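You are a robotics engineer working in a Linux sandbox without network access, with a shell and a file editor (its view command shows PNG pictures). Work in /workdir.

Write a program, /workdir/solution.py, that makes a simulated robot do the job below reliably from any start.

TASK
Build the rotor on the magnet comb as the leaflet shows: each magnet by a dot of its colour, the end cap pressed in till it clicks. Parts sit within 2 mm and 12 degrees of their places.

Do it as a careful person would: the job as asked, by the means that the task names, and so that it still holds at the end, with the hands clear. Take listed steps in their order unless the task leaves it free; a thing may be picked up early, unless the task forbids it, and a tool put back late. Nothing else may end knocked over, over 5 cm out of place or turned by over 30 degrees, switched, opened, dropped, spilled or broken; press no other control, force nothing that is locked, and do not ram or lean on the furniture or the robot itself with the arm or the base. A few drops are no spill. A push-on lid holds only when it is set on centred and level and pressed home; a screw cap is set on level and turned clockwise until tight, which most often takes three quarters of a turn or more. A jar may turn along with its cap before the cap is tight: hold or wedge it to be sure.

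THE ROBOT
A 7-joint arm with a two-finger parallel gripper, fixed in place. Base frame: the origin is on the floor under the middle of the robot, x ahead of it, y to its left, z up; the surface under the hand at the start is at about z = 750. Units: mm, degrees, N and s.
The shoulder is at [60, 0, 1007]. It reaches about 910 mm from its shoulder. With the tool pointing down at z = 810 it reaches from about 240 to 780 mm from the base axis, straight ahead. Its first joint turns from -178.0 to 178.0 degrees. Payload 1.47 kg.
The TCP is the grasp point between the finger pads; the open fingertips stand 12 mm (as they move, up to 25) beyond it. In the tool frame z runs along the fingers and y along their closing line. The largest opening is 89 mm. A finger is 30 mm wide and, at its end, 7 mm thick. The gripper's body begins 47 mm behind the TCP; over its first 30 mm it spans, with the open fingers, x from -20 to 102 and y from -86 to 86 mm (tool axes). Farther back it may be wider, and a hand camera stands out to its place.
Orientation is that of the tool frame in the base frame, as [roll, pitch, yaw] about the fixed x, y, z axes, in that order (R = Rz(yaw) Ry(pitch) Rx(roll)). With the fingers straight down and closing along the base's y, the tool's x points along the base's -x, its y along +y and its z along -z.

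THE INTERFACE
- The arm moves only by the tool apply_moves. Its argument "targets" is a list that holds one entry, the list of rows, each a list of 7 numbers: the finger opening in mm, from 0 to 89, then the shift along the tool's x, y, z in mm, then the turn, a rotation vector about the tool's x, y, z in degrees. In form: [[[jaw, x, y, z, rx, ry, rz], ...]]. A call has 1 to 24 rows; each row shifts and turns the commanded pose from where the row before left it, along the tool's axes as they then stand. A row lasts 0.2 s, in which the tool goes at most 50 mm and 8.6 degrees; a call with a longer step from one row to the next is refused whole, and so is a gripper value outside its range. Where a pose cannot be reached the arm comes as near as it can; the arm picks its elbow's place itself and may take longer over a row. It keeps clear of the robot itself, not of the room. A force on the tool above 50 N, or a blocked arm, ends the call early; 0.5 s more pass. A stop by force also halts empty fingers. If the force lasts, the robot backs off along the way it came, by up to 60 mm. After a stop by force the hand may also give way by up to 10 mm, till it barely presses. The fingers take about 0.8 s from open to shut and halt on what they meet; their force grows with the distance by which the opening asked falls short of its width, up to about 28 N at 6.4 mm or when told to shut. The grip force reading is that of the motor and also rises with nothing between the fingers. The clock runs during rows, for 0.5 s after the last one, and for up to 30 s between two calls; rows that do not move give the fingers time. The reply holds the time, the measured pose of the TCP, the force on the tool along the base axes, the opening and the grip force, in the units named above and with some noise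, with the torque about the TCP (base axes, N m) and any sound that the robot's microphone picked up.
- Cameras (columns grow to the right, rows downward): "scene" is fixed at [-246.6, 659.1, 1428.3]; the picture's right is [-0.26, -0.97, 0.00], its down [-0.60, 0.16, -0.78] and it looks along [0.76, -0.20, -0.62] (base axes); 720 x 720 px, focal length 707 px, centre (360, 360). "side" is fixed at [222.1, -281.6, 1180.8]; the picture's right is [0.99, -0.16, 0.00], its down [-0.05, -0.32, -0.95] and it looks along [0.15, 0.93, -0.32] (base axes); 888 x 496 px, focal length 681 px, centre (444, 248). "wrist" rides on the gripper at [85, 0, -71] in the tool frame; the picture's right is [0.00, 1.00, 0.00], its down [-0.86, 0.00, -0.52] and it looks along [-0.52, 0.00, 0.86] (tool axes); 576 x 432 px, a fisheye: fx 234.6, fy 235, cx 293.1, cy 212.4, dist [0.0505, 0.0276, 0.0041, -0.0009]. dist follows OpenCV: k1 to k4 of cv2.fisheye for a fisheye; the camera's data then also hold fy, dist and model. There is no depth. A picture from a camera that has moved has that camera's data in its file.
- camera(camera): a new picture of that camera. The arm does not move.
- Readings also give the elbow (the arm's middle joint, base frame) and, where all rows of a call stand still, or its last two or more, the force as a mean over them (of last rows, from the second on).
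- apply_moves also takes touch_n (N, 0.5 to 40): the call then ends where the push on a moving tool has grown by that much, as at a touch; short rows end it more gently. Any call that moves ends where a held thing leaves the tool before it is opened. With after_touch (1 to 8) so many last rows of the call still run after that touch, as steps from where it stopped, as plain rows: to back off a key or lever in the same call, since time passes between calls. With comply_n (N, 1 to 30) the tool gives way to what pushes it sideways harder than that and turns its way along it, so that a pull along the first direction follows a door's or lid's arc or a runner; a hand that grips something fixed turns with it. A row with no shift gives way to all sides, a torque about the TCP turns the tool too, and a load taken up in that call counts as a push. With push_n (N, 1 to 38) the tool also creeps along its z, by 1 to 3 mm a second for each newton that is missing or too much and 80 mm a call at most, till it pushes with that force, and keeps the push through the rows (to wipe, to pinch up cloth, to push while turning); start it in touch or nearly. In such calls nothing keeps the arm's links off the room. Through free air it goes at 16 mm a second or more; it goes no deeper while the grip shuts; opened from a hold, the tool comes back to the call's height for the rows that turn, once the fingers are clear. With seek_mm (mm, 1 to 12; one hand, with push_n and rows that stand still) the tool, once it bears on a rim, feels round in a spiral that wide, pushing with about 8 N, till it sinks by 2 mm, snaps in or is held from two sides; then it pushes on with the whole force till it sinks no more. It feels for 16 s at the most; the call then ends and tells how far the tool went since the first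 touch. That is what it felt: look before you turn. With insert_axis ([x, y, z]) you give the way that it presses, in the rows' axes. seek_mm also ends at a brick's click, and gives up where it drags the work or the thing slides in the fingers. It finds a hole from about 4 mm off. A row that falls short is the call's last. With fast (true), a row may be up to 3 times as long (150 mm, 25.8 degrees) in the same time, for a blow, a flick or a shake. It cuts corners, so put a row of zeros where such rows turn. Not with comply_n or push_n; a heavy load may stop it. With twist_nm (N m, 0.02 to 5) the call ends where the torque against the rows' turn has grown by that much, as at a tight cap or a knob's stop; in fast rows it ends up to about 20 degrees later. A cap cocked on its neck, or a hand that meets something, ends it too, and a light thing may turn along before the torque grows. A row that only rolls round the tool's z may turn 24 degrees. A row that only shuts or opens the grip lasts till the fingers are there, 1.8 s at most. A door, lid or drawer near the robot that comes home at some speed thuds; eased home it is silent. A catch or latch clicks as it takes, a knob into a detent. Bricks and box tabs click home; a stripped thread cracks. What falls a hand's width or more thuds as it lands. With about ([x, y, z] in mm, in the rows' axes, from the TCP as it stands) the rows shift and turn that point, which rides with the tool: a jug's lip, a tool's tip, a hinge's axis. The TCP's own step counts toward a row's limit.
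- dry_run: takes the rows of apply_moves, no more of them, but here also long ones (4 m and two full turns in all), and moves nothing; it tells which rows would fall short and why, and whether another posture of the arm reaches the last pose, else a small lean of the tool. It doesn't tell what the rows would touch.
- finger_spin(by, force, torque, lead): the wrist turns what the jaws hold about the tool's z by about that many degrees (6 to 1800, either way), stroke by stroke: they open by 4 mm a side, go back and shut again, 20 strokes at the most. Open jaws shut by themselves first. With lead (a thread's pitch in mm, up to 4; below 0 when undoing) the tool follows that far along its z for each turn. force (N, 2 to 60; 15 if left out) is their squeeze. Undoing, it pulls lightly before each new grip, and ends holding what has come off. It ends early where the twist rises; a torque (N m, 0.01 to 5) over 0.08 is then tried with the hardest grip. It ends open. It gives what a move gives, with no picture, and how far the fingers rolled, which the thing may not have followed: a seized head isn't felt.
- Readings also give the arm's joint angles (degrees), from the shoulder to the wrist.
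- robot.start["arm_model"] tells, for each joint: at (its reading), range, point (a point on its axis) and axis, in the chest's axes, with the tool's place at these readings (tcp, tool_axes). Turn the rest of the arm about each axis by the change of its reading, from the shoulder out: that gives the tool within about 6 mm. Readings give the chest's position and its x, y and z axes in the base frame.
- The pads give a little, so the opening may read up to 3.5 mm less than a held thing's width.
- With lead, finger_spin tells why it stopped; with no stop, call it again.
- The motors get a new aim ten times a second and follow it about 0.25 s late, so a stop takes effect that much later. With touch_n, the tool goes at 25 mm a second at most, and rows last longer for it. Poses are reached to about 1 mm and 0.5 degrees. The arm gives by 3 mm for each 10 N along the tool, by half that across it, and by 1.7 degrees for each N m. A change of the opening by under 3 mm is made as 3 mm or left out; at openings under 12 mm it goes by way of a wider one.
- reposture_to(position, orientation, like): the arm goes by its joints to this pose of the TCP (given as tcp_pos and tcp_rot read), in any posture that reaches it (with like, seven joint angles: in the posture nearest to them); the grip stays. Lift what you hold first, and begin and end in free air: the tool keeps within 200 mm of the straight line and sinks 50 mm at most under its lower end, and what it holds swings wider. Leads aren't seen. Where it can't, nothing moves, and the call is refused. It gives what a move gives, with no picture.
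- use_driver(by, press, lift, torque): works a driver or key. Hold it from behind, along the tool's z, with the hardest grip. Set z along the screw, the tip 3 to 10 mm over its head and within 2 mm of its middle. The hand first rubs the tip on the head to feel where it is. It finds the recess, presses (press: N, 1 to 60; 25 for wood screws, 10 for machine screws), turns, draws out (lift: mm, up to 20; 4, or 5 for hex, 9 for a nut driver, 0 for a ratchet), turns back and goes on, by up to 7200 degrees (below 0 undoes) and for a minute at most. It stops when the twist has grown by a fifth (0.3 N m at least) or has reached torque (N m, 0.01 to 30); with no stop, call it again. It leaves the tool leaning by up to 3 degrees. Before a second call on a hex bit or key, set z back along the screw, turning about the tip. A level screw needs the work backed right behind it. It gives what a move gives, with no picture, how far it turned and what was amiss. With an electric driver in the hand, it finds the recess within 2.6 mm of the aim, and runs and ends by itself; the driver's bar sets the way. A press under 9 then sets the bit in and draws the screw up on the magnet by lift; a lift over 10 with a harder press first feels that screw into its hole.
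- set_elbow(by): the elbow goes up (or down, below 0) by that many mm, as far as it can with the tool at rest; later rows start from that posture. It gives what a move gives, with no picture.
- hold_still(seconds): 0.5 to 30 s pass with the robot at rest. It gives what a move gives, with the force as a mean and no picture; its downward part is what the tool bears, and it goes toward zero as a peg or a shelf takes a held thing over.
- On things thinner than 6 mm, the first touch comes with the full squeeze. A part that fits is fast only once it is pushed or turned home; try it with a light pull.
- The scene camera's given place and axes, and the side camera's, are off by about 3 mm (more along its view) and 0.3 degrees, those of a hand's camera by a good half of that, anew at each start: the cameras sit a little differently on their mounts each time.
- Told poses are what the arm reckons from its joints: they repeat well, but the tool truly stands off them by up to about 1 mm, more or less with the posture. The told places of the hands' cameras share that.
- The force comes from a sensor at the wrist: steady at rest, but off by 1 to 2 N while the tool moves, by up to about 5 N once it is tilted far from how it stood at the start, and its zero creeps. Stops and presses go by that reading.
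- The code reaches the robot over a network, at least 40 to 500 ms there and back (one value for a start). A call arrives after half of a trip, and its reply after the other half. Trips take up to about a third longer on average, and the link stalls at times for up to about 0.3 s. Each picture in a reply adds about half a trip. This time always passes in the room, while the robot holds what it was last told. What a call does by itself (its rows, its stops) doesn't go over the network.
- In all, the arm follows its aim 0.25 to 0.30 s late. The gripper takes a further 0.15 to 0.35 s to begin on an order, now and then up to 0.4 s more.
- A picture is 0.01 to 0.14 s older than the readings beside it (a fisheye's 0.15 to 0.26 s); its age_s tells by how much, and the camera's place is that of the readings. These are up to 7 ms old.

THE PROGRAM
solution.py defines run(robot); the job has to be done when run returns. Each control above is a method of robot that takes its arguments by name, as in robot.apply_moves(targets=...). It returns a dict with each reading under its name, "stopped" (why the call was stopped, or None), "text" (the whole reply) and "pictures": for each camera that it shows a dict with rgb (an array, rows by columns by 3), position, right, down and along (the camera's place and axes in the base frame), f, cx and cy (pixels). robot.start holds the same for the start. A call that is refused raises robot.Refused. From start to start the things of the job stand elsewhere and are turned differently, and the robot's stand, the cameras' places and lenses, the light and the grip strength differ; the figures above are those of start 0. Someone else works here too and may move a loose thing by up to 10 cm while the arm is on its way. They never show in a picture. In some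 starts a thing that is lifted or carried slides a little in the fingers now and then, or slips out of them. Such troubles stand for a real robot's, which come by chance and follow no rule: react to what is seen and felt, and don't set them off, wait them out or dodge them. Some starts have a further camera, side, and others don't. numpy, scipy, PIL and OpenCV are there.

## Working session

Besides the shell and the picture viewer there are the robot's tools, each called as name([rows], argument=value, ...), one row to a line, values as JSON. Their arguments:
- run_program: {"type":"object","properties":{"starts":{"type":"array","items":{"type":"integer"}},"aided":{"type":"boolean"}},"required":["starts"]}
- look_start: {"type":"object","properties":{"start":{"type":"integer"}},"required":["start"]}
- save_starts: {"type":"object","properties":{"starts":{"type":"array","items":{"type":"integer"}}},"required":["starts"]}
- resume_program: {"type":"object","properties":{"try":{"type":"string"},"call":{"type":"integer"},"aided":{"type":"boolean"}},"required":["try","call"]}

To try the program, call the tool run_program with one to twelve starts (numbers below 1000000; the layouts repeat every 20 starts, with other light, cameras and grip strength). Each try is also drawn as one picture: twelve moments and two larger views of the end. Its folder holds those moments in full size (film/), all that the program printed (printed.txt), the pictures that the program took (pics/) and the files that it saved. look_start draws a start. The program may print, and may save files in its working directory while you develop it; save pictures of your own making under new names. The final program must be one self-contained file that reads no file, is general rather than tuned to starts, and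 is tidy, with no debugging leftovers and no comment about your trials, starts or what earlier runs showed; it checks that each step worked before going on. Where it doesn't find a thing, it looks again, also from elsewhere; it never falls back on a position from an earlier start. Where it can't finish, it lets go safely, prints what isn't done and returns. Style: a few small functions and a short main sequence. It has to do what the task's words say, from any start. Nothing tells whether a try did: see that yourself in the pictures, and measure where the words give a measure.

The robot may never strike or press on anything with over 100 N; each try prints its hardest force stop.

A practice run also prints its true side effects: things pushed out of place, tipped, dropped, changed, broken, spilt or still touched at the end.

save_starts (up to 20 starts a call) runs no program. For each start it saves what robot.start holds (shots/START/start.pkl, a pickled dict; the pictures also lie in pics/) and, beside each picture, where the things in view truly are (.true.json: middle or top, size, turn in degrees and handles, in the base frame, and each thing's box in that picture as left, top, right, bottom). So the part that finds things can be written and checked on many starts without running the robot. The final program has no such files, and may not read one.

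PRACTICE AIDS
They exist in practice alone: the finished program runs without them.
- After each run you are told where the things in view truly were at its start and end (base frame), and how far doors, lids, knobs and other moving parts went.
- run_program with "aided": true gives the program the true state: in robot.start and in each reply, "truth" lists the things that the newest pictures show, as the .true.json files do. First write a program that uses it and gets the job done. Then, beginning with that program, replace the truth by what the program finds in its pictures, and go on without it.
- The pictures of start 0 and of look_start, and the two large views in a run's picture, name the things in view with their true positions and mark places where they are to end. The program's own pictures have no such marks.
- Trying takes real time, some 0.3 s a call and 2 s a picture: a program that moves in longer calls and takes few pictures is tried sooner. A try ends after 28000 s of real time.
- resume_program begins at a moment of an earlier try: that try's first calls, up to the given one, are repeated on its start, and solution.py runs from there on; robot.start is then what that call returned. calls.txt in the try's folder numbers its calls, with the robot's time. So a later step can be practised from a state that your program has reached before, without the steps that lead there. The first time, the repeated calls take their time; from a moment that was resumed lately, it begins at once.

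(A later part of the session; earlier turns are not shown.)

View /workdir/v/a.png

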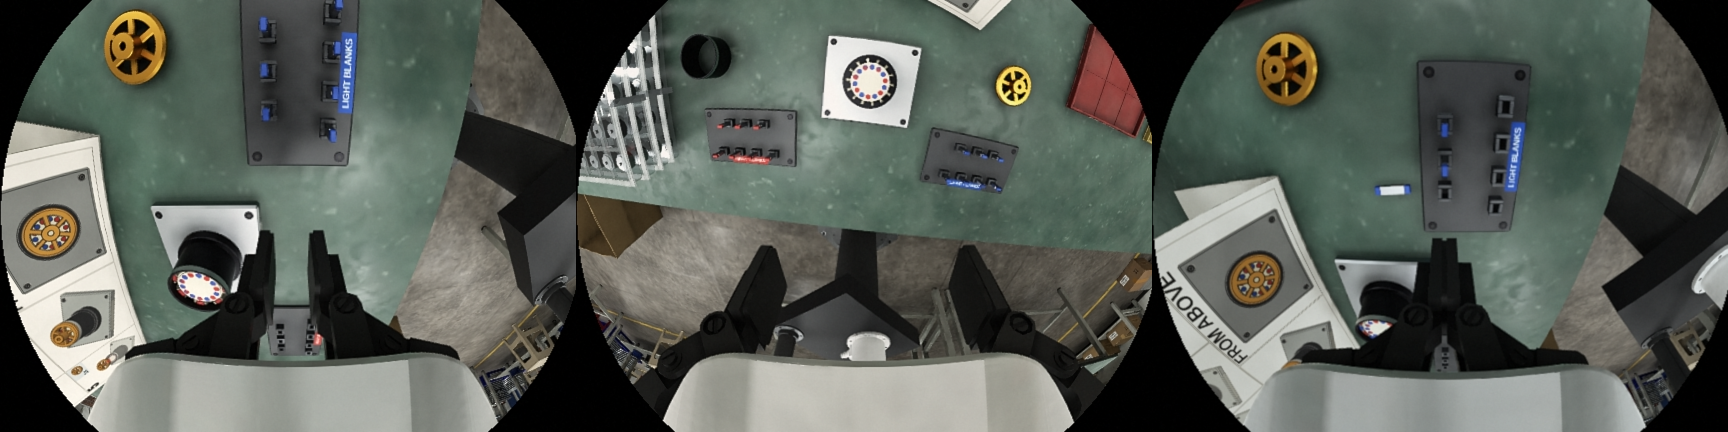

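```bash
cd /workdir; ls; ls runs; cat mk.sh; wc -l src/*; cat src/a_vision.py
```

```text
__pycache__
ba1.py
ba2.py
d3.npy
dv.py
lf.py
lib.py
mk.sh
pics
runs
shots
solution.py
src
start0
t1.py
t2.py
v
xb.py
002_start3
003_start3
004_start3
005_start3
006_start2
007_start0
007_start1
007_start13
007_start4
007_start5
007_start6
cd /workdir; cat src/[a-y]_*.py src/z_dev.py > solution.py; python3 -m py_compile solution.py
  279 src/a_vision.py
  103 src/b_arm.py
  285 src/c_task.py
   39 src/z_dev.py
  706 total
"""Builds the rotor on the magnet comb: ring, red magnets, blue magnets, end cap."""
import cv2
import numpy as np
from scipy.optimize import least_squares
from scipy.spatial.transform import Rotation

# Sizes in mm; heights count from the bench top.
BENCH = 750.0
COMB_TOP, DOT_CIRCLE, SLOT_CIRCLE, SLOTS = 55.5, 16.8, 24.3, 14
RIM, BORE, RING_HEIGHT, RING_SEAT = 29.0, 27.2, 38.0, 24.0
FLANGE, HUB, CAP_HEIGHT, CAP_SEAT = 11.0, 10.0, 23.0, 57.0
MAGNET, MAGNET_TOP = np.array([8.0, 4.0, 32.0]), 38.0
SOCKETS = np.array([[u, -22.0] for u in (-42, -14, 14, 42)] + [[u, 22.0] for u in (-28, 0, 28)])
FINGERTIP, CAMERA_OUT = 25.0, 85.0
SHOULDER = np.array([60.0, 0.0])


class Unfinished(Exception):
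    """A step could not be done."""


# ---------------------------------------------------------------- geometry

def heading(angle):
    angle = np.radians(angle)
    return np.stack([np.cos(angle), np.sin(angle)], -1)


def bearing(vector):
    return np.degrees(np.arctan2(vector[..., 1], vector[..., 0]))


def wrap(angle, period=360.0):
    return (angle + period / 2) % period - period / 2


def turned(points, angle):
    return np.asarray(points) @ np.array([heading(angle), heading(angle + 90)])


def at(xy, z):
    xy = np.asarray(xy, float)
    return np.concatenate([xy, np.broadcast_to(z, xy.shape[:-1])[..., None]], -1)


def grid(half, step):
    line = np.arange(-round(half / step), round(half / step) + 1) * step
    return np.stack(np.meshgrid(line, line), -1)


def climb(score, start, steps, rounds=4, span=3):
    """Coarse-to-fine grid search; score takes an array of candidates."""
    best, steps = np.array(start, float), np.array(steps, float)
    offsets = np.stack(np.meshgrid(*[np.arange(-span, span + 1)] * len(best)), -1).reshape(-1, len(best))
    for _ in range(rounds):
        candidates = best + offsets * steps
        scores = score(candidates)
        best, steps = candidates[np.argmax(scores)], steps / 2.5
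    return best, scores.max()


# ---------------------------------------------------------------- pictures

class View:
    """A picture with its camera; mount is the camera's error (shift and turn in its own axes)."""

    def __init__(self, picture, mount=np.zeros(6)):
        self.picture = picture
        self.rgb = picture["rgb"].astype(np.float32)
        self.on_hand = picture.get("model") == "fisheye"
        axes = np.array([picture["right"], picture["down"], picture["along"]]).T
        self.position = picture["position"] + axes @ mount[:3]
        self.axes = axes @ Rotation.from_rotvec(mount[3:], degrees=True).as_matrix()

    def project(self, points):
        lens = self.picture
        x, y, z = np.moveaxis((points - self.position) @ self.axes, -1, 0)
        if self.on_hand:
            radius = np.hypot(x, y) + 1e-9
            angle = np.arctan2(radius, z)
            scale = angle * np.polyval([*lens["dist"][::-1], 1], np.minimum(angle, 1.5) ** 2) / radius
        else:
            scale = 1 / np.maximum(z, 1e-3)
        return np.stack([lens["cx"] + lens["f"] * x * scale,
                         lens["cy"] + lens.get("fy", lens["f"]) * y * scale], -1)

    def colours(self, points):
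        pixels = self.project(points).astype(np.float32)
        flat = np.resize(pixels, (pixels.size // 2048 + 1, 1024, 2))
        values = cv2.remap(self.rgb, flat, None, cv2.INTER_LINEAR)
        return values.reshape(-1, 3)[:pixels.size // 2].reshape(*pixels.shape[:-1], 3)

    def shows(self, points):
        """Which points lie in the picture, and ahead of the fingers."""
        column, row = np.moveaxis(self.project(points), -1, 0)
        rows, columns = self.rgb.shape[:2]
        inside = (column > 1) & (column < columns - 2) & (row > 1) & (row < rows - 2)
        if self.on_hand:
            across, below = column - self.picture["cx"], row - self.picture["cy"]
            inside &= (np.hypot(across, below) < 280) & (below < 30)
        return inside


def brightness(rgb):
    return rgb.mean(-1)


def tint(rgb, colour):
    """How red or how blue, whatever the brightness."""
    red, green, blue = np.moveaxis(rgb, -1, 0)
    lead = red - np.maximum(green, blue) if colour == "red" else blue - np.maximum(red, (red + green) / 2)
    return lead / (rgb.max(-1) + 40)


def correlate(image, kernel):
    return cv2.filter2D(image.astype(np.float32), -1, (kernel / np.abs(kernel).sum()).astype(np.float32))


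def annulus(inner, outer, step):
    radius = np.linalg.norm(grid(outer, step), axis=-1)
    return ((radius >= inner) & (radius <= outer)).astype(float)


def peak(scores, places):
    index = np.unravel_index(np.argmax(scores), scores.shape)
    return scores[index], places[index], index


# ---------------------------------------------------------------- the comb

def dot_places(centre, first_red):
    """The dots in their order; the even ones are red."""
    return centre + DOT_CIRCLE * heading(first_red + np.arange(SLOTS) * 360 / SLOTS)


def spot_comb(view, around, half, bench, step=1.5, anywhere=False):
    """Finds the circle of alternating dots: score, centre and the bearing of a red dot."""
    places = around + grid(half, step)
    points = at(places, bench + COMB_TOP)
    rgb = view.colours(points)
    warmth = (rgb[..., 0] - rgb[..., 2]) / (cv2.GaussianBlur(rgb.max(-1), (0, 0), 6 / step) + 40)
    band = annulus(DOT_CIRCLE - 2, DOT_CIRCLE + 2, step)
    angle = np.radians(bearing(grid(DOT_CIRCLE + 2, step)))
    waves = [correlate(warmth, band * np.cos(n * angle)) + 1j * correlate(warmth, band * np.sin(n * angle))
             for n in (7, 5, 9)]
    score, centre, index = peak((abs(waves[0]) - abs(waves[1]) - abs(waves[2])) * (anywhere | view.shows(points)), places)
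    return score, centre, np.degrees(np.angle(waves[0][index])) / 7


def dot_pixels(view, centre, first_red, bench):
    """The pixels of the dots' middles."""
    patch = grid(3.6, 0.2)[annulus(0, 3.6, 0.2) > 0]
    dots = dot_places(centre, first_red)
    for _ in range(8):
        white = view.colours(at(dots[:, None] + patch, bench + COMB_TOP)).min(-1)
        low, high = np.percentile(white, [15, 85], axis=1, keepdims=True)
        weight = np.clip(((high - white) / (high - low + 1) - 0.2) / 0.6, 1e-6, 1)
        dots = dots + weight @ patch / weight.sum(1, keepdims=True)
    return view.project(at(dots, bench + COMB_TOP))


# ---------------------------------------------------------------- the trays

def spot_tray(view, colour, around, bench, step=2.0):
    """Finds the pattern of seven magnet tops: score, centre and the bearing of its rows."""
    places = around + grid(320, step)
    points = at(places, bench + MAGNET_TOP)
    image = tint(view.colours(points), colour).astype(np.float32)
    blobs = cv2.GaussianBlur(image, (0, 0), 2.5 / step) - cv2.GaussianBlur(image, (0, 0), 6 / step)
    blobs = np.sqrt(np.maximum(cv2.dilate(blobs, np.ones((2, 2))), 0)) * view.shows(points)
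    found = []
    for angle in range(0, 360, 3):
        shifts = np.round(turned(SOCKETS, angle) / step).astype(int)
        tops = np.array([np.roll(blobs, -shift[::-1], (0, 1)) for shift in shifts])
        found.append((*peak(tops.mean(0) + tops.min(0), places)[:2], angle))
    return max(found, key=lambda tray: tray[0])


# ---------------------------------------------------------------- ring and cap

def bench_likeness(view, rgb, around, bench):
    """1 where a colour has the bench top's hue and about its brightness."""
    points = at(around + grid(200, 8), bench)
    samples = view.colours(points)[view.shows(points)]
    green = samples[samples[:, 1] > samples[:, 0] + 8]
    typical = np.median(green if len(green) else samples, axis=0)
    greenness = lambda c: (c[..., 1] - c[..., 0]) / (brightness(c) + 15)
    light = brightness(rgb) / brightness(typical)
    return np.clip(greenness(rgb) / greenness(typical) * 2.5, 0, 1) * np.clip((light - 0.3) / 0.25, 0, 1), light


def spot_ring(view, places, allowed, bench, step):
    """Finds a dark upright tube that stands free on the bench: score and centre."""
    middle = places.mean((0, 1))
    wall, clear, seen = [], [], allowed
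    for height in (2, 16, 30, RING_HEIGHT):
        points = at(places, bench + height)
        green, light = bench_likeness(view, view.colours(points), middle, bench)
        wall.append(correlate(np.clip((0.5 - light) / 0.2, 0, 1), annulus(RIM - 3, RIM - 0.5, step)))
        clear.append(correlate(green, annulus(RIM + 4, RIM + 9, step)))
        seen = seen & (correlate(view.shows(points), annulus(0, RIM, step)) > 0.9)
    return peak(np.min(wall[:3], 0) * np.minimum(clear[0] + clear[-1], 1) * seen, places)[:2]


def goldness(rgb):
    """1 for gold, also where its glare is white."""
    red, green, blue = np.moveaxis(rgb, -1, 0)
    yellow = (np.minimum(red, green) - blue) / (red + 30)
    return np.clip(np.maximum((yellow - 0.1) / 0.2, (red - 235) / 15), 0, 1)


def spot_cap(view, places, allowed, bench, step):
    """Finds a golden wheel that lies free on the bench: score and centre."""
    points = at(places, bench + FLANGE)
    rgb = view.colours(points)
    gold, green = goldness(rgb), bench_likeness(view, rgb, places.mean((0, 1)), bench)[0]
    rim = correlate(gold, annulus(RIM - 6, RIM - 1, step)) - correlate(gold, annulus(RIM + 3, RIM + 7, step))
    free = np.minimum(correlate(green, annulus(RIM + 5, RIM + 12, step)) * 2, 1)
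    seen = allowed & (correlate(view.shows(points), annulus(0, RIM, step)) > 0.9)
    return peak(rim * free * seen, places)[:2]


def outline(view, centres, bottom, top, margin):
    """Points round the silhouette of upright cylinders, margin outside it."""
    outward = heading(np.arange(0, 360, 5))
    rims = centres[:, None] + (RIM + margin) * outward
    facing = ((view.position[:2] - centres[0] - RIM * outward) * outward).sum(-1) > 0
    return at(rims, np.where(facing, bottom, top))


def fit_round(view, centre, bottom, top, inside):
    """Fits an upright cylinder's outline; inside tells its colours from others. Gives centre and contrast."""
    def contrast(centres, reach):
        return np.mean([np.sign(margin) * -inside(view.colours(outline(view, centres, bottom, top, margin))).mean(1)
                        for margin in (-reach, -reach / 2, reach / 2, reach)], 0) * 2

    centre, _ = climb(lambda centres: contrast(centres, 4.0), centre, [2.0, 2.0], rounds=1, span=8)
    return climb(lambda centres: contrast(centres, 1.2), centre, [0.8, 0.8])


def fit_ring(view, centre, bench):
    def inside(rgb):
        return np.clip((0.8 - brightness(rgb) / light) / 0.5, 0, 1)

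    light = np.median(brightness(view.colours(at(centre + (RIM + 12) * heading(np.arange(0, 360, 5)), bench))))
    return fit_round(view, centre, bench, bench + RING_HEIGHT, inside)


def fit_cap(view, centre, bench):
    return fit_round(view, centre, bench + FLANGE - 4, bench + FLANGE, goldness)


def spoke_bearing(view, centre, bench):
    angles = np.arange(0, 360, 3)
    places = centre + np.array([15.0, 17.0, 19.0])[:, None, None] * heading(angles)
    gold = goldness(view.colours(at(places, bench + FLANGE - 1))).mean(0)
    return np.degrees(np.angle(gold @ np.exp(6j * np.radians(angles)))) / 6


def magnet_tops(view, colour, places, angle, height):
    """How well a magnet's top face stands out at each of the places."""
    patch = grid(7, 0.5).reshape(-1, 2)
    beyond = (abs(patch) - MAGNET[:2] / 2).max(-1)
    face, frame = np.clip(0.5 - beyond, 0, 1), np.clip(0.5 + beyond, 0, 1) * (beyond < 2.5)
    used = face + frame > 0
    rgb = view.colours(at(places[..., None, :] + turned(patch[used], angle), height))
    return tint(rgb, colour) @ (face / face.sum() - frame / frame.sum())[used]


def fit_tray(view, colour, centre, angle, bench):
    """Gives the magnets' places, the bearing of their rows and how well each one shows."""
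    def tops(pose):
        return magnet_tops(view, colour, pose[:2] + turned(SOCKETS, pose[2]), pose[2], bench + MAGNET_TOP)

    def score(poses):
        return np.array([tops(pose).mean() for pose in poses])

    pose, _ = climb(score, [*centre, angle], [1.5, 1.5, 1.5], rounds=5, span=2)
    return pose[:2] + turned(SOCKETS, pose[2]), pose[2], tops(pose)
```

```bash
cd /workdir; cat src/b_arm.py src/c_task.py src/z_dev.py
```

```text
# ---------------------------------------------------------------- the arm

def attitude(yaw, lean=0.0):
    """Fingers down, the hand camera looking toward the bearing yaw; lean raises the camera."""
    return Rotation.from_euler("ZY", [yaw, 180 + lean], degrees=True)


class Arm:
    """Moves the tool to poses in the base frame. The yaw is counted on past a full turn."""

    def __init__(self, robot):
        self.robot, self.mount = robot, np.zeros(6)
        self.reading = robot.start
        self.position, self.rotation = self.measured()
        self.yaw, self.lean = bearing(-self.rotation.as_matrix()[:, 0]), 0.0
        self.yaw += 360 * round((self.roll(self.position, self.yaw) - self.reading["joint angles"][6]) / 360)
        self.jaw = min(self.reading["opening"], 89.0)

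    def measured(self):
        return np.array(self.reading["tcp_pos"]), Rotation.from_euler("xyz", self.reading["tcp_rot"], degrees=True)

    @staticmethod
    def roll(position, yaw):
        """About where the last joint stands at this pose."""
        return bearing(position[:2] - SHOULDER) - yaw - 180

    def nearest_yaw(self, position, yaw, period=360):
        """Of the yaws that do the same, the nearest that the last joint allows."""
        yaws = wrap(yaw, period) + period * np.arange(-720 // period, 720 // period)
        return min(yaws, key=lambda y: abs(y - self.yaw) + 100 * max(abs(self.roll(position, y)) - 150, 0))

    def rows(self, position, yaw, lean, step):
        count = int(max(np.linalg.norm(position - self.position) / step,
                        np.hypot(yaw - self.yaw, lean - self.lean) / 7.5)) + 1
        shift, rotation, rows = (position - self.position) / count, self.rotation, []
        for part in np.arange(1, count + 1) / count:
            following = attitude(self.yaw + part * (yaw - self.yaw), self.lean + part * (lean - self.lean))
            turn = (rotation.inv() * following).as_rotvec(degrees=True)
            rows.append([self.jaw, *rotation.inv().apply(shift), *turn])
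            rotation = following
        return rows

    def send(self, rows, **options):
        for first in range(0, len(rows), 24):
            targets = [[[float(value) for value in row] for row in rows[first:first + 24]]]
            self.reading = self.robot.apply_moves(targets=targets, **options)
            if self.reading["stopped"]:
                return False
        return True

    def move(self, position, yaw=None, lean=None, jaw=None, step=45.0, **options):
        """One straight move; tells whether it ran to its end."""
        yaw, lean = self.yaw if yaw is None else yaw, self.lean if lean is None else lean
        self.jaw = self.jaw if jaw is None else jaw
        done = self.send(self.rows(position, yaw, lean, step) + [[self.jaw, 0, 0, 0, 0, 0, 0]], **options)
        reached, rotation = self.measured()
        # Half of a small miss is taken to last, the rest to be scatter.
        trust = 0.5 if done and np.linalg.norm(reached - position) < 2 else 1.0
        self.position = position + trust * (reached - position)
        miss = (attitude(yaw, lean).inv() * rotation).as_rotvec()
        self.rotation = attitude(yaw, lean) * Rotation.from_rotvec(trust * miss)
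        if np.linalg.norm(miss) > 0.01:
            facing = bearing(rotation.as_matrix()[:, 1]) - 90
            yaw += wrap(facing - yaw)
            lean = wrap((attitude(yaw).inv() * rotation).as_rotvec(degrees=True)[1])
        self.yaw, self.lean = yaw, lean
        return done

    def go(self, position, yaw=None, lean=None, jaw=None, step=45.0):
        """A move through free air that has to arrive."""
        yaw, lean = self.yaw if yaw is None else yaw, self.lean if lean is None else lean
        for _ in range(3):
            if self.move(position, yaw, lean, jaw, step) and np.linalg.norm(self.position - position) < 2:
                return
        raise Unfinished(f"the hand does not get to {np.round(position)}")

    def rise(self, height, step=45.0):
        if self.position[2] < height - 2:
            self.go(at(self.position[:2], height), step=step)

    def feel(self, position, force, step=2.0):
        """Moves gently till it touches something; tells whether it got there untouched."""
        return self.move(position, step=step, touch_n=force)

    def set_jaw(self, opening):
        self.jaw = opening
        self.send([[opening, 0, 0, 0, 0, 0, 0]] * 2)
        return self.reading["opening"]

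    def holds(self, width):
        return abs(self.reading["opening"] - width) < min(width / 2, 3.0)

    def look(self, camera="wrist"):
        picture = self.robot.camera(camera=camera)["pictures"][camera]
        return View(picture, self.mount) if camera == "wrist" else View(picture)

    def look_down_on(self, place, height, yaw, jaw=None):
        """A picture with the hand camera plumb over the place."""
        position = at(place + CAMERA_OUT * heading(yaw), height)
        self.go(position, self.nearest_yaw(position, yaw), 0.0, jaw)
        return self.look()


# ---------------------------------------------------------------- the work place

class Station:
    """What is known of the work place. Its own axes: along the trays' rows, and away from the robot."""

    def __init__(self, centre, first_red):
        self.bench, self.centre, self.first_red = BENCH, centre, first_red
        self.angle = bearing(centre - SHOULDER) - 90
        self.trays, self.loose = {}, {}

    def local(self, places):
        return turned(places - self.centre, -self.angle)

    def place(self, local):
        return self.centre + turned(local, self.angle)

    @property
    def travel(self):
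        return self.bench + 118

    def slot_bearings(self, colour):
        return self.first_red + np.arange(colour == "blue", SLOTS, 2) * 360 / SLOTS

    def clearance(self, points, but=None):
        """The least distance of the points from the fixtures, the parts and the bench's back and ends."""
        local, height = self.local(points[..., :2]), points[..., 2] - self.bench
        boxes = [((0, 0), (60, 60), 13), ((0, 0), (31, 31), 62), ((-625, 0), (300, 600), 115), ((605, 0), (300, 600), 30)]
        for centre, _ in self.trays.values():
            boxes += [(self.local(centre), (76, 46), 8), (self.local(centre), (48, 26), MAGNET_TOP)]
        boxes += [(self.local(centre), (27, 27), RING_HEIGHT) for name, centre in self.loose.items() if name != but]
        gaps = [np.maximum((abs(local - middle) - half).max(-1), height - top) for middle, half, top in boxes]
        leaflet = (90 + 0.67 * height - local[..., 1]) * 0.83
        return np.min([*gaps, leaflet])


def find_comb(arm):
    """Gives the comb's rough place, from the fixed cameras or else from the hand's, and a look from above."""
    views = [View(picture) for picture in arm.robot.start["pictures"].values()]
    for facing in (0, 45, -45, 90, -90):
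        guesses = sorted((spot_comb(view, np.array([300.0, 0.0]), 750, BENCH) for view in views), key=lambda g: -g[0])
        for score, centre, _ in guesses:
            if score > 0.07 and 280 < np.linalg.norm(centre - SHOULDER) < 760:
                view = arm.look_down_on(centre, BENCH + 260, bearing(centre - SHOULDER) - 180)
                score, centre, first_red = spot_comb(view, centre, 120, BENCH, 1.0)
                if score > 0.09:
                    return Station(centre, first_red)
        views = [arm.look_down_on(SHOULDER + 520 * heading(facing), BENCH + 280, facing - 180), arm.look("scene")]
    raise Unfinished("the comb is not found")


def find_trays(arm, station):
    for shift in (0, -120, 120):
        view = arm.look_down_on(station.place([shift, 0]), station.bench + 260, station.angle - 90)
        for colour in ("red", "blue"):
            score, centre, angle = spot_tray(view, colour, station.centre, station.bench)
            if score > 0.5:
                station.trays.setdefault(colour, (centre, angle))
        if len(station.trays) == 2:
            station.angle = station.trays["red"][1] + wrap(station.trays["blue"][1] - station.trays["red"][1]) / 2
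            return
    raise Unfinished("the magnet trays are not found")


def feel_comb_top(arm, station):
    """Touches the comb's top with shut fingers, which gives the bench's height."""
    top = station.bench + COMB_TOP + FINGERTIP
    arm.go(at(station.centre, top + 20), jaw=0.0)
    arm.set_jaw(0.0)
    if arm.feel(at(station.centre, top - 15), 3):
        raise Unfinished("the comb's top is not felt")
    arm.move(arm.position - [0, 0, 1.5])
    station.bench = arm.reading["tcp_pos"][2] - FINGERTIP - COMB_TOP
    arm.rise(top + 20)


def calibrate(arm, station):
    """Looks at the dots from all round, and fits the comb's place and the hand camera's mounting to them."""
    pictures, pixels = [], []
    for turn, ahead, height in ((0, 0, 100), (0, 70, 100), (90, 0, 100), (90, 70, 130), (180, 0, 100),
                                (180, 70, 100), (-90, 70, 130), (-90, 0, 100)):
        outward = bearing(station.centre - SHOULDER)
        yaw = outward - 225 + turn
        ahead *= -0.4 if abs(wrap(yaw - outward)) < 90 else 1
        arm.go(at(station.centre + ahead * heading(yaw), station.bench + height), yaw, jaw=89.0)
        view = arm.look()
        score, centre, first_red = spot_comb(view, station.centre, 30, station.bench, 0.5, True)
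        if score > 0.09:
            first_red = station.first_red + wrap(first_red - station.first_red, 720 / SLOTS)
            pictures.append(view.picture)
            pixels.append(dot_pixels(view, centre, first_red, station.bench))
    if len(pictures) < 5:
        raise Unfinished("the comb's dots are not seen well enough")

    def misses(x):
        dots = at(dot_places(x[:2], x[2]), station.bench + COMB_TOP)
        seen = [View(picture, x[3:]).project(dots) - found for picture, found in zip(pictures, pixels)]
        return np.concatenate([np.ravel(seen), x[3:6] * 0.2, x[6:] * 2])

    fit = least_squares(misses, [*station.centre, station.first_red, *np.zeros(6)], loss="soft_l1", f_scale=0.5)
    station.centre, station.first_red, arm.mount = fit.x[:2], fit.x[2], fit.x[3:]
    note("cal", fit.x.round(2), np.std(fit.fun).round(2), len(pictures), station.bench)


# ---------------------------------------------------------------- ring and cap

def find_part(arm, station, name):
    """Looks for the ring or the cap till a look from above confirms it; gives its centre and that look."""
    spot, fit = {"ring": (spot_ring, fit_ring), "cap": (spot_cap, fit_cap)}[name]
    places = station.centre + grid(440, 2.0)
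    local = station.local(places)
    allowed = (abs(local[..., 0]) < 370) & (local[..., 1] > -260) & (local[..., 1] < 160)
    allowed &= np.linalg.norm(local, axis=-1) > 50
    for viewpoint in ((0, 15), (-170, 40), (170, 40), (0, -80)):
        arm.rise(station.travel)
        view = arm.look_down_on(station.place(viewpoint), station.bench + 260, station.angle - 90, jaw=89.0)
        score, centre = spot(view, places, allowed, station.bench, 2.0)
        note("spot", name, score, centre)
        if score < 0.25:
            continue
        yaw = bearing(centre - SHOULDER) - 180
        view = arm.look_down_on(centre, station.travel + 25, yaw)
        centre, contrast = fit(view, centre, station.bench)
        note("fit", name, contrast, centre)
        if contrast > 0.35:
            station.loose[name] = centre
            return centre, view
    raise Unfinished(f"the {name} is not found")


def hand_points(jaw):
    """Corners of the fingers, the gripper's body and the camera, in the tool frame."""
    half = [(15, jaw / 2 + 8, 22), (-15, jaw / 2 + 8, 22), (15, jaw / 2 + 25, -12), (-15, jaw / 2 + 25, -12),
            (20, 86, -40), (-20, 86, -40), (102, 18, -47), (60, 10, -47)]
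    return np.array(half + [(x, -y, z) for x, y, z in half])


def within_reach(position, yaw, lean):
    flange = position + attitude(yaw, lean).apply([0, 0, -247])
    return np.hypot(np.linalg.norm(flange[:2] - SHOULDER) - 76, flange[2] - 1007) < 640


def choose_grasp(arm, station, name, position, jaw, yaws):
    """The yaw and lean at which the hand keeps clearest of everything else."""
    def merit(grasp):
        yaw, lean = grasp
        room = station.clearance(position + attitude(yaw, lean).apply(hand_points(jaw)), but=name)
        return min(room, 25) - abs(lean) - abs(arm.roll(position, yaw)) / 60 - 1000 * (not within_reach(position, yaw, lean))

    yaws = [yaw for yaw in yaws if abs(arm.roll(position, yaw)) < 160]
    return max(((yaw, lean) for yaw in yaws for lean in (0, 5, 10, 15, 20)), key=merit)


def take_part(arm, station, name):
    """Picks up the ring by its wall or the cap by its hub; gives the part's foot from the TCP and its bearing."""
    fit, width, jaw, height = {"ring": (fit_ring, 2 * RIM, 76.0, 40.0), "cap": (fit_cap, 2 * HUB, 36.0, 38.0)}[name]
    for _ in range(6):
        centre, view = find_part(arm, station, name)
        spokes = spoke_bearing(view, centre, station.bench)
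        yaw, lean = choose_grasp(arm, station, name, at(centre, station.bench + height), jaw, np.arange(-450, 120, 10))
        # The pads take the part at the same place however the tool leans.
        grip = at(centre, station.bench + height - 16) - attitude(yaw, lean).apply([0, 0, 16]) + [0, 0, lean / 5]
        note("grasp", yaw, lean, grip, spokes)
        arm.go(at(grip[:2], station.travel), yaw, lean, jaw)
        arm.go(grip + [0, 0, 45])
        if not arm.feel(grip, 6, step=5):
            continue
        again, contrast = fit(arm.look(), centre, station.bench)
        note("again", again - centre, contrast)
        if contrast < 0.2 or np.linalg.norm(again - centre) > 3:
            continue
        arm.set_jaw(0.0)
        if arm.holds(width):
            foot = arm.rotation.inv().apply(at(centre, station.bench) - arm.position)
            arm.look()
            arm.rise(station.travel, step=25)
            arm.look()
            return foot, spokes - arm.yaw
        arm.set_jaw(jaw)
    raise Unfinished(f"the {name} cannot be taken")


def mount_ring(arm, station):
    foot, _ = take_part(arm, station, "ring")
    del station.loose["ring"]
    yaw = arm.nearest_yaw(station.centre, station.angle - 90)
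    over = at(station.centre, station.bench) - attitude(yaw, arm.lean).apply(foot)
    arm.go(at(over[:2], station.travel), yaw)
    arm.go(over + [0, 0, COMB_TOP + 6])
    arm.look()
    arm.feel(over + [0, 0, RING_SEAT - 1], 8)
    note("ring sunk to", arm.position[2] - over[2])
    arm.set_jaw(72.0)
    arm.rise(station.travel)
    arm.look_down_on(station.centre, station.travel, arm.yaw, jaw=89.0)


def press_home(arm):
    """Presses down ever harder, easing off sideways, till the click is heard."""
    for force in (8, 16, 24, 31, 37, 42, 45):
        felt = np.array(arm.reading.get("mean force", arm.reading["wrist_force"]))
        shift = [0.15 * felt[0], 0.15 * felt[1], -0.28 * (force - felt[2])]
        arm.send([[arm.jaw, *arm.rotation.inv().apply(shift) / 2, 0, 0, 0]] * 2 + [[arm.jaw, 0, 0, 0, 0, 0, 0]] * 3)
        note("press", arm.reading["tcp_pos"], arm.reading.get("mean force"), arm.reading["stopped"], "heard" in arm.reading["text"])
        if "snap" in arm.reading["text"]:
            return True
    return False


def mount_cap(arm, station):
    foot, spokes = take_part(arm, station, "cap")
    yaws = wrap(station.angle - spokes, 60) + np.arange(-480, 180, 60)
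    yaw = min(yaws, key=lambda y: abs(arm.roll(station.centre, y)))
    over = at(station.centre, station.bench) - attitude(yaw, arm.lean).apply(foot)
    arm.go(at(over[:2], station.travel), yaw)
    arm.go(over + [0, 0, CAP_SEAT + 10])
    arm.look()
    arm.feel(over + [0, 0, CAP_SEAT - 2], 4, step=1)
    note("cap sunk to", arm.position[2] - over[2])
    press_home(arm)
    note("cap pressed to", arm.reading["tcp_pos"][2] - over[2])
    force = arm.reading["wrist_force"][2]
    arm.send([[arm.jaw, *arm.rotation.inv().apply([0, 0, 0.3 * force]), 0, 0, 0]] + [[arm.jaw, 0, 0, 0, 0, 0, 0]] * 2)
    note("eased", arm.reading["tcp_pos"], arm.reading.get("mean force"))
    arm.position = arm.measured()[0]
    arm.set_jaw(40.0)
    arm.rise(station.travel)
    arm.look_down_on(station.centre, station.travel, arm.yaw, jaw=89.0)


# ---------------------------------------------------------------- magnets

GRIP_DEPTH = 12.0
MAGNET_FOOT = FINGERTIP - GRIP_DEPTH + MAGNET[2]


def mount_magnets(arm, station, colour):
    centre, angle = station.trays[colour]
    view = arm.look_down_on(centre, station.travel, angle - 180, jaw=18.0)
    sockets, angle, shown = fit_tray(view, colour, centre, angle, station.bench)
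    note("tray", sockets.mean(0), angle, shown.round(2))
    for socket, slot in zip(sockets, station.slot_bearings(colour)):
        grip = at(socket, station.bench + MAGNET_TOP - GRIP_DEPTH + FINGERTIP)
        arm.go(at(socket, station.travel), arm.nearest_yaw(socket, angle - 180), jaw=18.0)
        arm.go(grip + [0, 0, 16])
        arm.feel(grip, 5, step=4)
        arm.set_jaw(0.0)
        off = arm.rotation.inv().apply(grip - arm.measured()[0]) * [1, 0, 1]
        arm.rise(station.travel, step=20)
        arm.look()
        if not arm.holds(MAGNET[1]):
            note("LOST at lift")
            continue
        yaw = arm.nearest_yaw(station.centre, slot + 90, 180)

        def aim(radius, height):
            return at(station.centre + radius * heading(slot), station.bench + height + MAGNET_FOOT) - attitude(yaw).apply(off)

        arm.go(aim(SLOT_CIRCLE - 1, station.travel - station.bench - MAGNET_FOOT), yaw)
        arm.look()
        if not arm.holds(MAGNET[1]):
            note("LOST at carry")
            arm.look("scene")
            continue
        free = arm.feel(aim(SLOT_CIRCLE - 1, COMB_TOP + 3), 4, step=3)
        arm.move(aim(SLOT_CIRCLE, COMB_TOP + 3))
        done = arm.feel(aim(SLOT_CIRCLE, 43.5), 4, step=1.5)
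        note("slot", round(slot), free, done, (arm.position[2] - aim(0, 0)[2]).round(1), off.round(2), arm.reading["wrist_force"])
        arm.set_jaw(14.0)
        arm.rise(station.travel)
        arm.look()


def run(robot):
    arm = Arm(robot)
    station = find_comb(arm)
    find_trays(arm, station)
    feel_comb_top(arm, station)
    calibrate(arm, station)
    mount_ring(arm, station)
    mount_magnets(arm, station, "red")
    mount_magnets(arm, station, "blue")
    arm.look_down_on(station.centre, station.travel, station.angle - 90, jaw=89.0)
    mount_cap(arm, station)


# ---- practice only
import pickle, traceback, time
_LOG = []
_STATE = {}
def note(*a):
    print(f"[{len(_LOG)}]", *[np.round(x, 2) if isinstance(x, (float, np.floating, np.ndarray)) else x for x in a])
class _Rec:
    def __init__(s, robot):
        s.r = robot; s.start = robot.start; s.Refused = robot.Refused
    def __getattr__(s, n):
        def f(**k):
            r = getattr(s.r, n)(**k)
            q = dict(r); q["pictures"] = {c: {**p, "rgb": cv2.imencode(".png", p["rgb"])[1]} for c, p in r.get("pictures", {}).items()}
            q["by"] = [x.name for x in traceback.extract_stack()[:-1] if x.filename == __file__][1:] if "__file__" in globals() else []
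            if "arm" in _STATE: q["mount"] = _STATE["arm"].mount
            if "station" in _STATE: q["station"] = dict(_STATE["station"].__dict__)
            _LOG.append((n, k, q))
            for l in r["text"].split("\n"):
                if l.startswith("heard") : note("HEARD", l)
            if r["stopped"] and "as much as was asked" not in r["stopped"]: note("STOP", r["stopped"])
            return r
        return f
def _keep(cls, name):
    init = cls.__init__
    def f(s, *a, **k):
        init(s, *a, **k); _STATE[name] = s
    cls.__init__ = f
_keep(Arm, "arm"); _keep(Station, "station")
_run = run
def run(robot):
    t = time.time()
    try:
        _run(_Rec(robot))
    except Exception:
        print(traceback.format_exc())
    pickle.dump(_LOG, open("log.pkl", "wb"))
    print("real", round(time.time() - t))
```

```bash
cd /workdir; cat dv.py lib.py t1.py; nproc; free -g
```

```text
import pickle,glob,sys
_src=''.join(open(f).read() for f in sorted(glob.glob('/workdir/src/[a-y]_*.py')))
exec(_src)
from lib import save,tile
np.set_printoptions(suppress=True,linewidth=170)
def note(*a): pass
def log(n,s='*'): return pickle.load(open(glob.glob(f'/workdir/runs/{n:03d}_start{s}/log.pkl')[0],'rb'))
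def view(L,i,cal=True):
    q=L[i][2];c,p=list(q['pictures'].items())[0];p={**p,'rgb':cv2.imdecode(p['rgb'],1)}
    return View(p,q['mount']) if c=='wrist' and cal else View(p)
def pics(L,by=None): return [i for i,(n,k,q) in enumerate(L) if q['pictures'] and (by is None or by in q['by'])]
def crop(v,box=(160,320,213,373),size=400,label='',gamma=.7):
    im=v.rgb[box[0]:box[1],box[2]:box[3]];im=cv2.resize((255*(im/255.)**gamma).astype(np.uint8),(size,size*(box[1]-box[0])//(box[3]-box[2])),interpolation=cv2.INTER_CUBIC)
    cv2.putText(im,str(label),(3,16),0,.55,(255,255,0),2);return im
def true(q,name): return [t for t in q.get('truth',[]) if name in t['name']]
def reading(L,i):
    while 'tcp_pos' not in L[i][2]: i-=1
    return L[i][2]
def inhand(L,i):
    r=reading(L,i);R=Rotation.from_euler('xyz',r['tcp_rot'],degrees=True);p=np.array(r['tcp_pos'])
    T=L[i][2].get('truth',[])
    if not T: return None
    t=min(T,key=lambda t:np.linalg.norm(np.array(t['centre'])-p-R.apply([0,0,25])))
    return t['name'][:6],R.inv().apply(np.array(t['centre'])-p).round(1).tolist(),t['tilt'],round(wrap(t['yaw']-r['tcp_rot'][2],180)),r['opening']
import json,pickle,numpy as np,cv2
def load(s):
    return pickle.load(open(f'/workdir/shots/{s}/start.pkl','rb'))
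def truth(s):
    th={}
    for c in ['scene','wrist','side']:
        try: t=json.load(open(f'/workdir/shots/{s}/pics/000_{c}.true.json'))
        except: continue
        for x in t['things']: th[(x['name'],tuple(x['centre']))]=x
    return list(th.values())
def proj(p,X):
    X=np.asarray(X,float)
    d=X-np.asarray(p['position'])
    x=d@np.asarray(p['right']);y=d@np.asarray(p['down']);z=d@np.asarray(p['along'])
    if p.get('model')=='fisheye':
        r=np.hypot(x,y)+1e-9;t=np.arctan2(r,z);k=p['dist']
        td=t*(1+k[0]*t**2+k[1]*t**4+k[2]*t**6+k[3]*t**8)
        return np.stack([p['cx']+p['f']*td*x/r,p['cy']+p['fy']*td*y/r],-1)
    return np.stack([p['cx']+p['f']*x/z,p['cy']+p['f']*y/z],-1)
def ortho(p,c,z,half,res):
    g=np.arange(-half,half+1e-6,res)
    X=np.stack(np.broadcast_arrays(c[0]+g[None,:],c[1]-g[:,None],z),-1)
    uv=proj(p,X).astype(np.float32)
    return cv2.remap(p['rgb'],uv[...,0],uv[...,1],cv2.INTER_CUBIC)
def save(n,im): cv2.imwrite('/workdir/v/'+n+'.png',im[...,::-1])
def tile(L,n):
    L=list(L)
    while len(L)%n: L.append(np.zeros_like(L[0]))
    return np.vstack([np.hstack(L[i:i+n]) for i in range(0,len(L),n)])
from scipy.optimize import least_squares
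from scipy.spatial.transform import Rotation as Rot
def corr(p,d):
    A=np.array([p['right'],p['down'],p['along']]).T
    q=dict(p);q['position']=p['position']+A@d[:3]
    A=A@Rot.from_rotvec(d[3:],degrees=True).as_matrix()
    q['right'],q['down'],q['along']=A.T
    return q
def samp(p,X):
    uv=proj(p,X).astype(np.float32);sh=uv.shape[:-1];uv=uv.reshape(-1,sh[-1],2)
    return cv2.remap(p['rgb'].astype(np.float32),uv[...,0],uv[...,1],cv2.INTER_LINEAR).reshape(*sh,3)
def dots(c,z,r,a):
    t=np.radians(a+np.arange(14)*360/14)
    return np.stack([c[0]+r*np.cos(t),c[1]+r*np.sin(t),np.full(14,z)],-1)
def centroids(p,P):
    g=np.arange(-3.6,3.61,.2);G=np.stack(np.meshgrid(g,g),-1).reshape(-1,2);G=G[np.hypot(*G.T)<3.6]
    G=np.c_[G,np.zeros(len(G))];P=P.copy()
    for i in range(8):
        v=samp(p,P[:,None]+G).min(-1)
        lo=np.percentile(v,15,axis=1)[:,None];hi=np.percentile(v,85,axis=1)[:,None]
        w=np.clip(((hi-v)/(hi-lo)-.2)/.6,0,1)
        P+=(w@G)/w.sum(1)[:,None]
    return P
import time
exec(open('src/a_vision.py').read())
from lib import load,truth
for s in range(20):
    st=load(s);T=truth(s);t0=time.time()
    V={k:View(p) for k,p in st['pictures'].items()}
    r=np.mean([t['centre'] for t in T if 'red' in t['name']],0)[:2];b=np.mean([t['centre'] for t in T if 'blue' in t['name']],0)[:2]
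    ua=bearing(b-r);loc=lambda p:turned(np.array(p[:2])-(r+b)/2,-ua).round().astype(int)
    out=[]
    for k,v in V.items():
        sc,c,a=spot_comb(v,np.array([300,0.]),750,750);out.append(f'{k} {sc:.2f} {loc(c)} {wrap(a-ua+90,360/7):.0f}')
        if k=='scene':C=c
    for col in ['red','blue']:
        sc,c,a=spot_tray(V['scene'],col,C,750);out.append(f'{col} {sc:.2f} {loc(c)} {wrap(a-ua):.0f}')
    P=C+grid(420,2)
    for n,f in [('ring',spot_ring),('cap',spot_cap)]:
        sc,c=f(V['scene'],P,np.linalg.norm(P-C,axis=-1)>70,750,2);t=[t['centre'] for t in T if n in t['name']][0]
        out.append(f'{n} {sc:.2f} {loc(t)} e{np.linalg.norm(c-t[:2]):.0f}')
    print(s,'|'.join(out),round(time.time()-t0,1))
2
               total        used        free      shared  buff/cache   available
Mem:               3           0           3           0           0           3
Swap:              0           0           0
```

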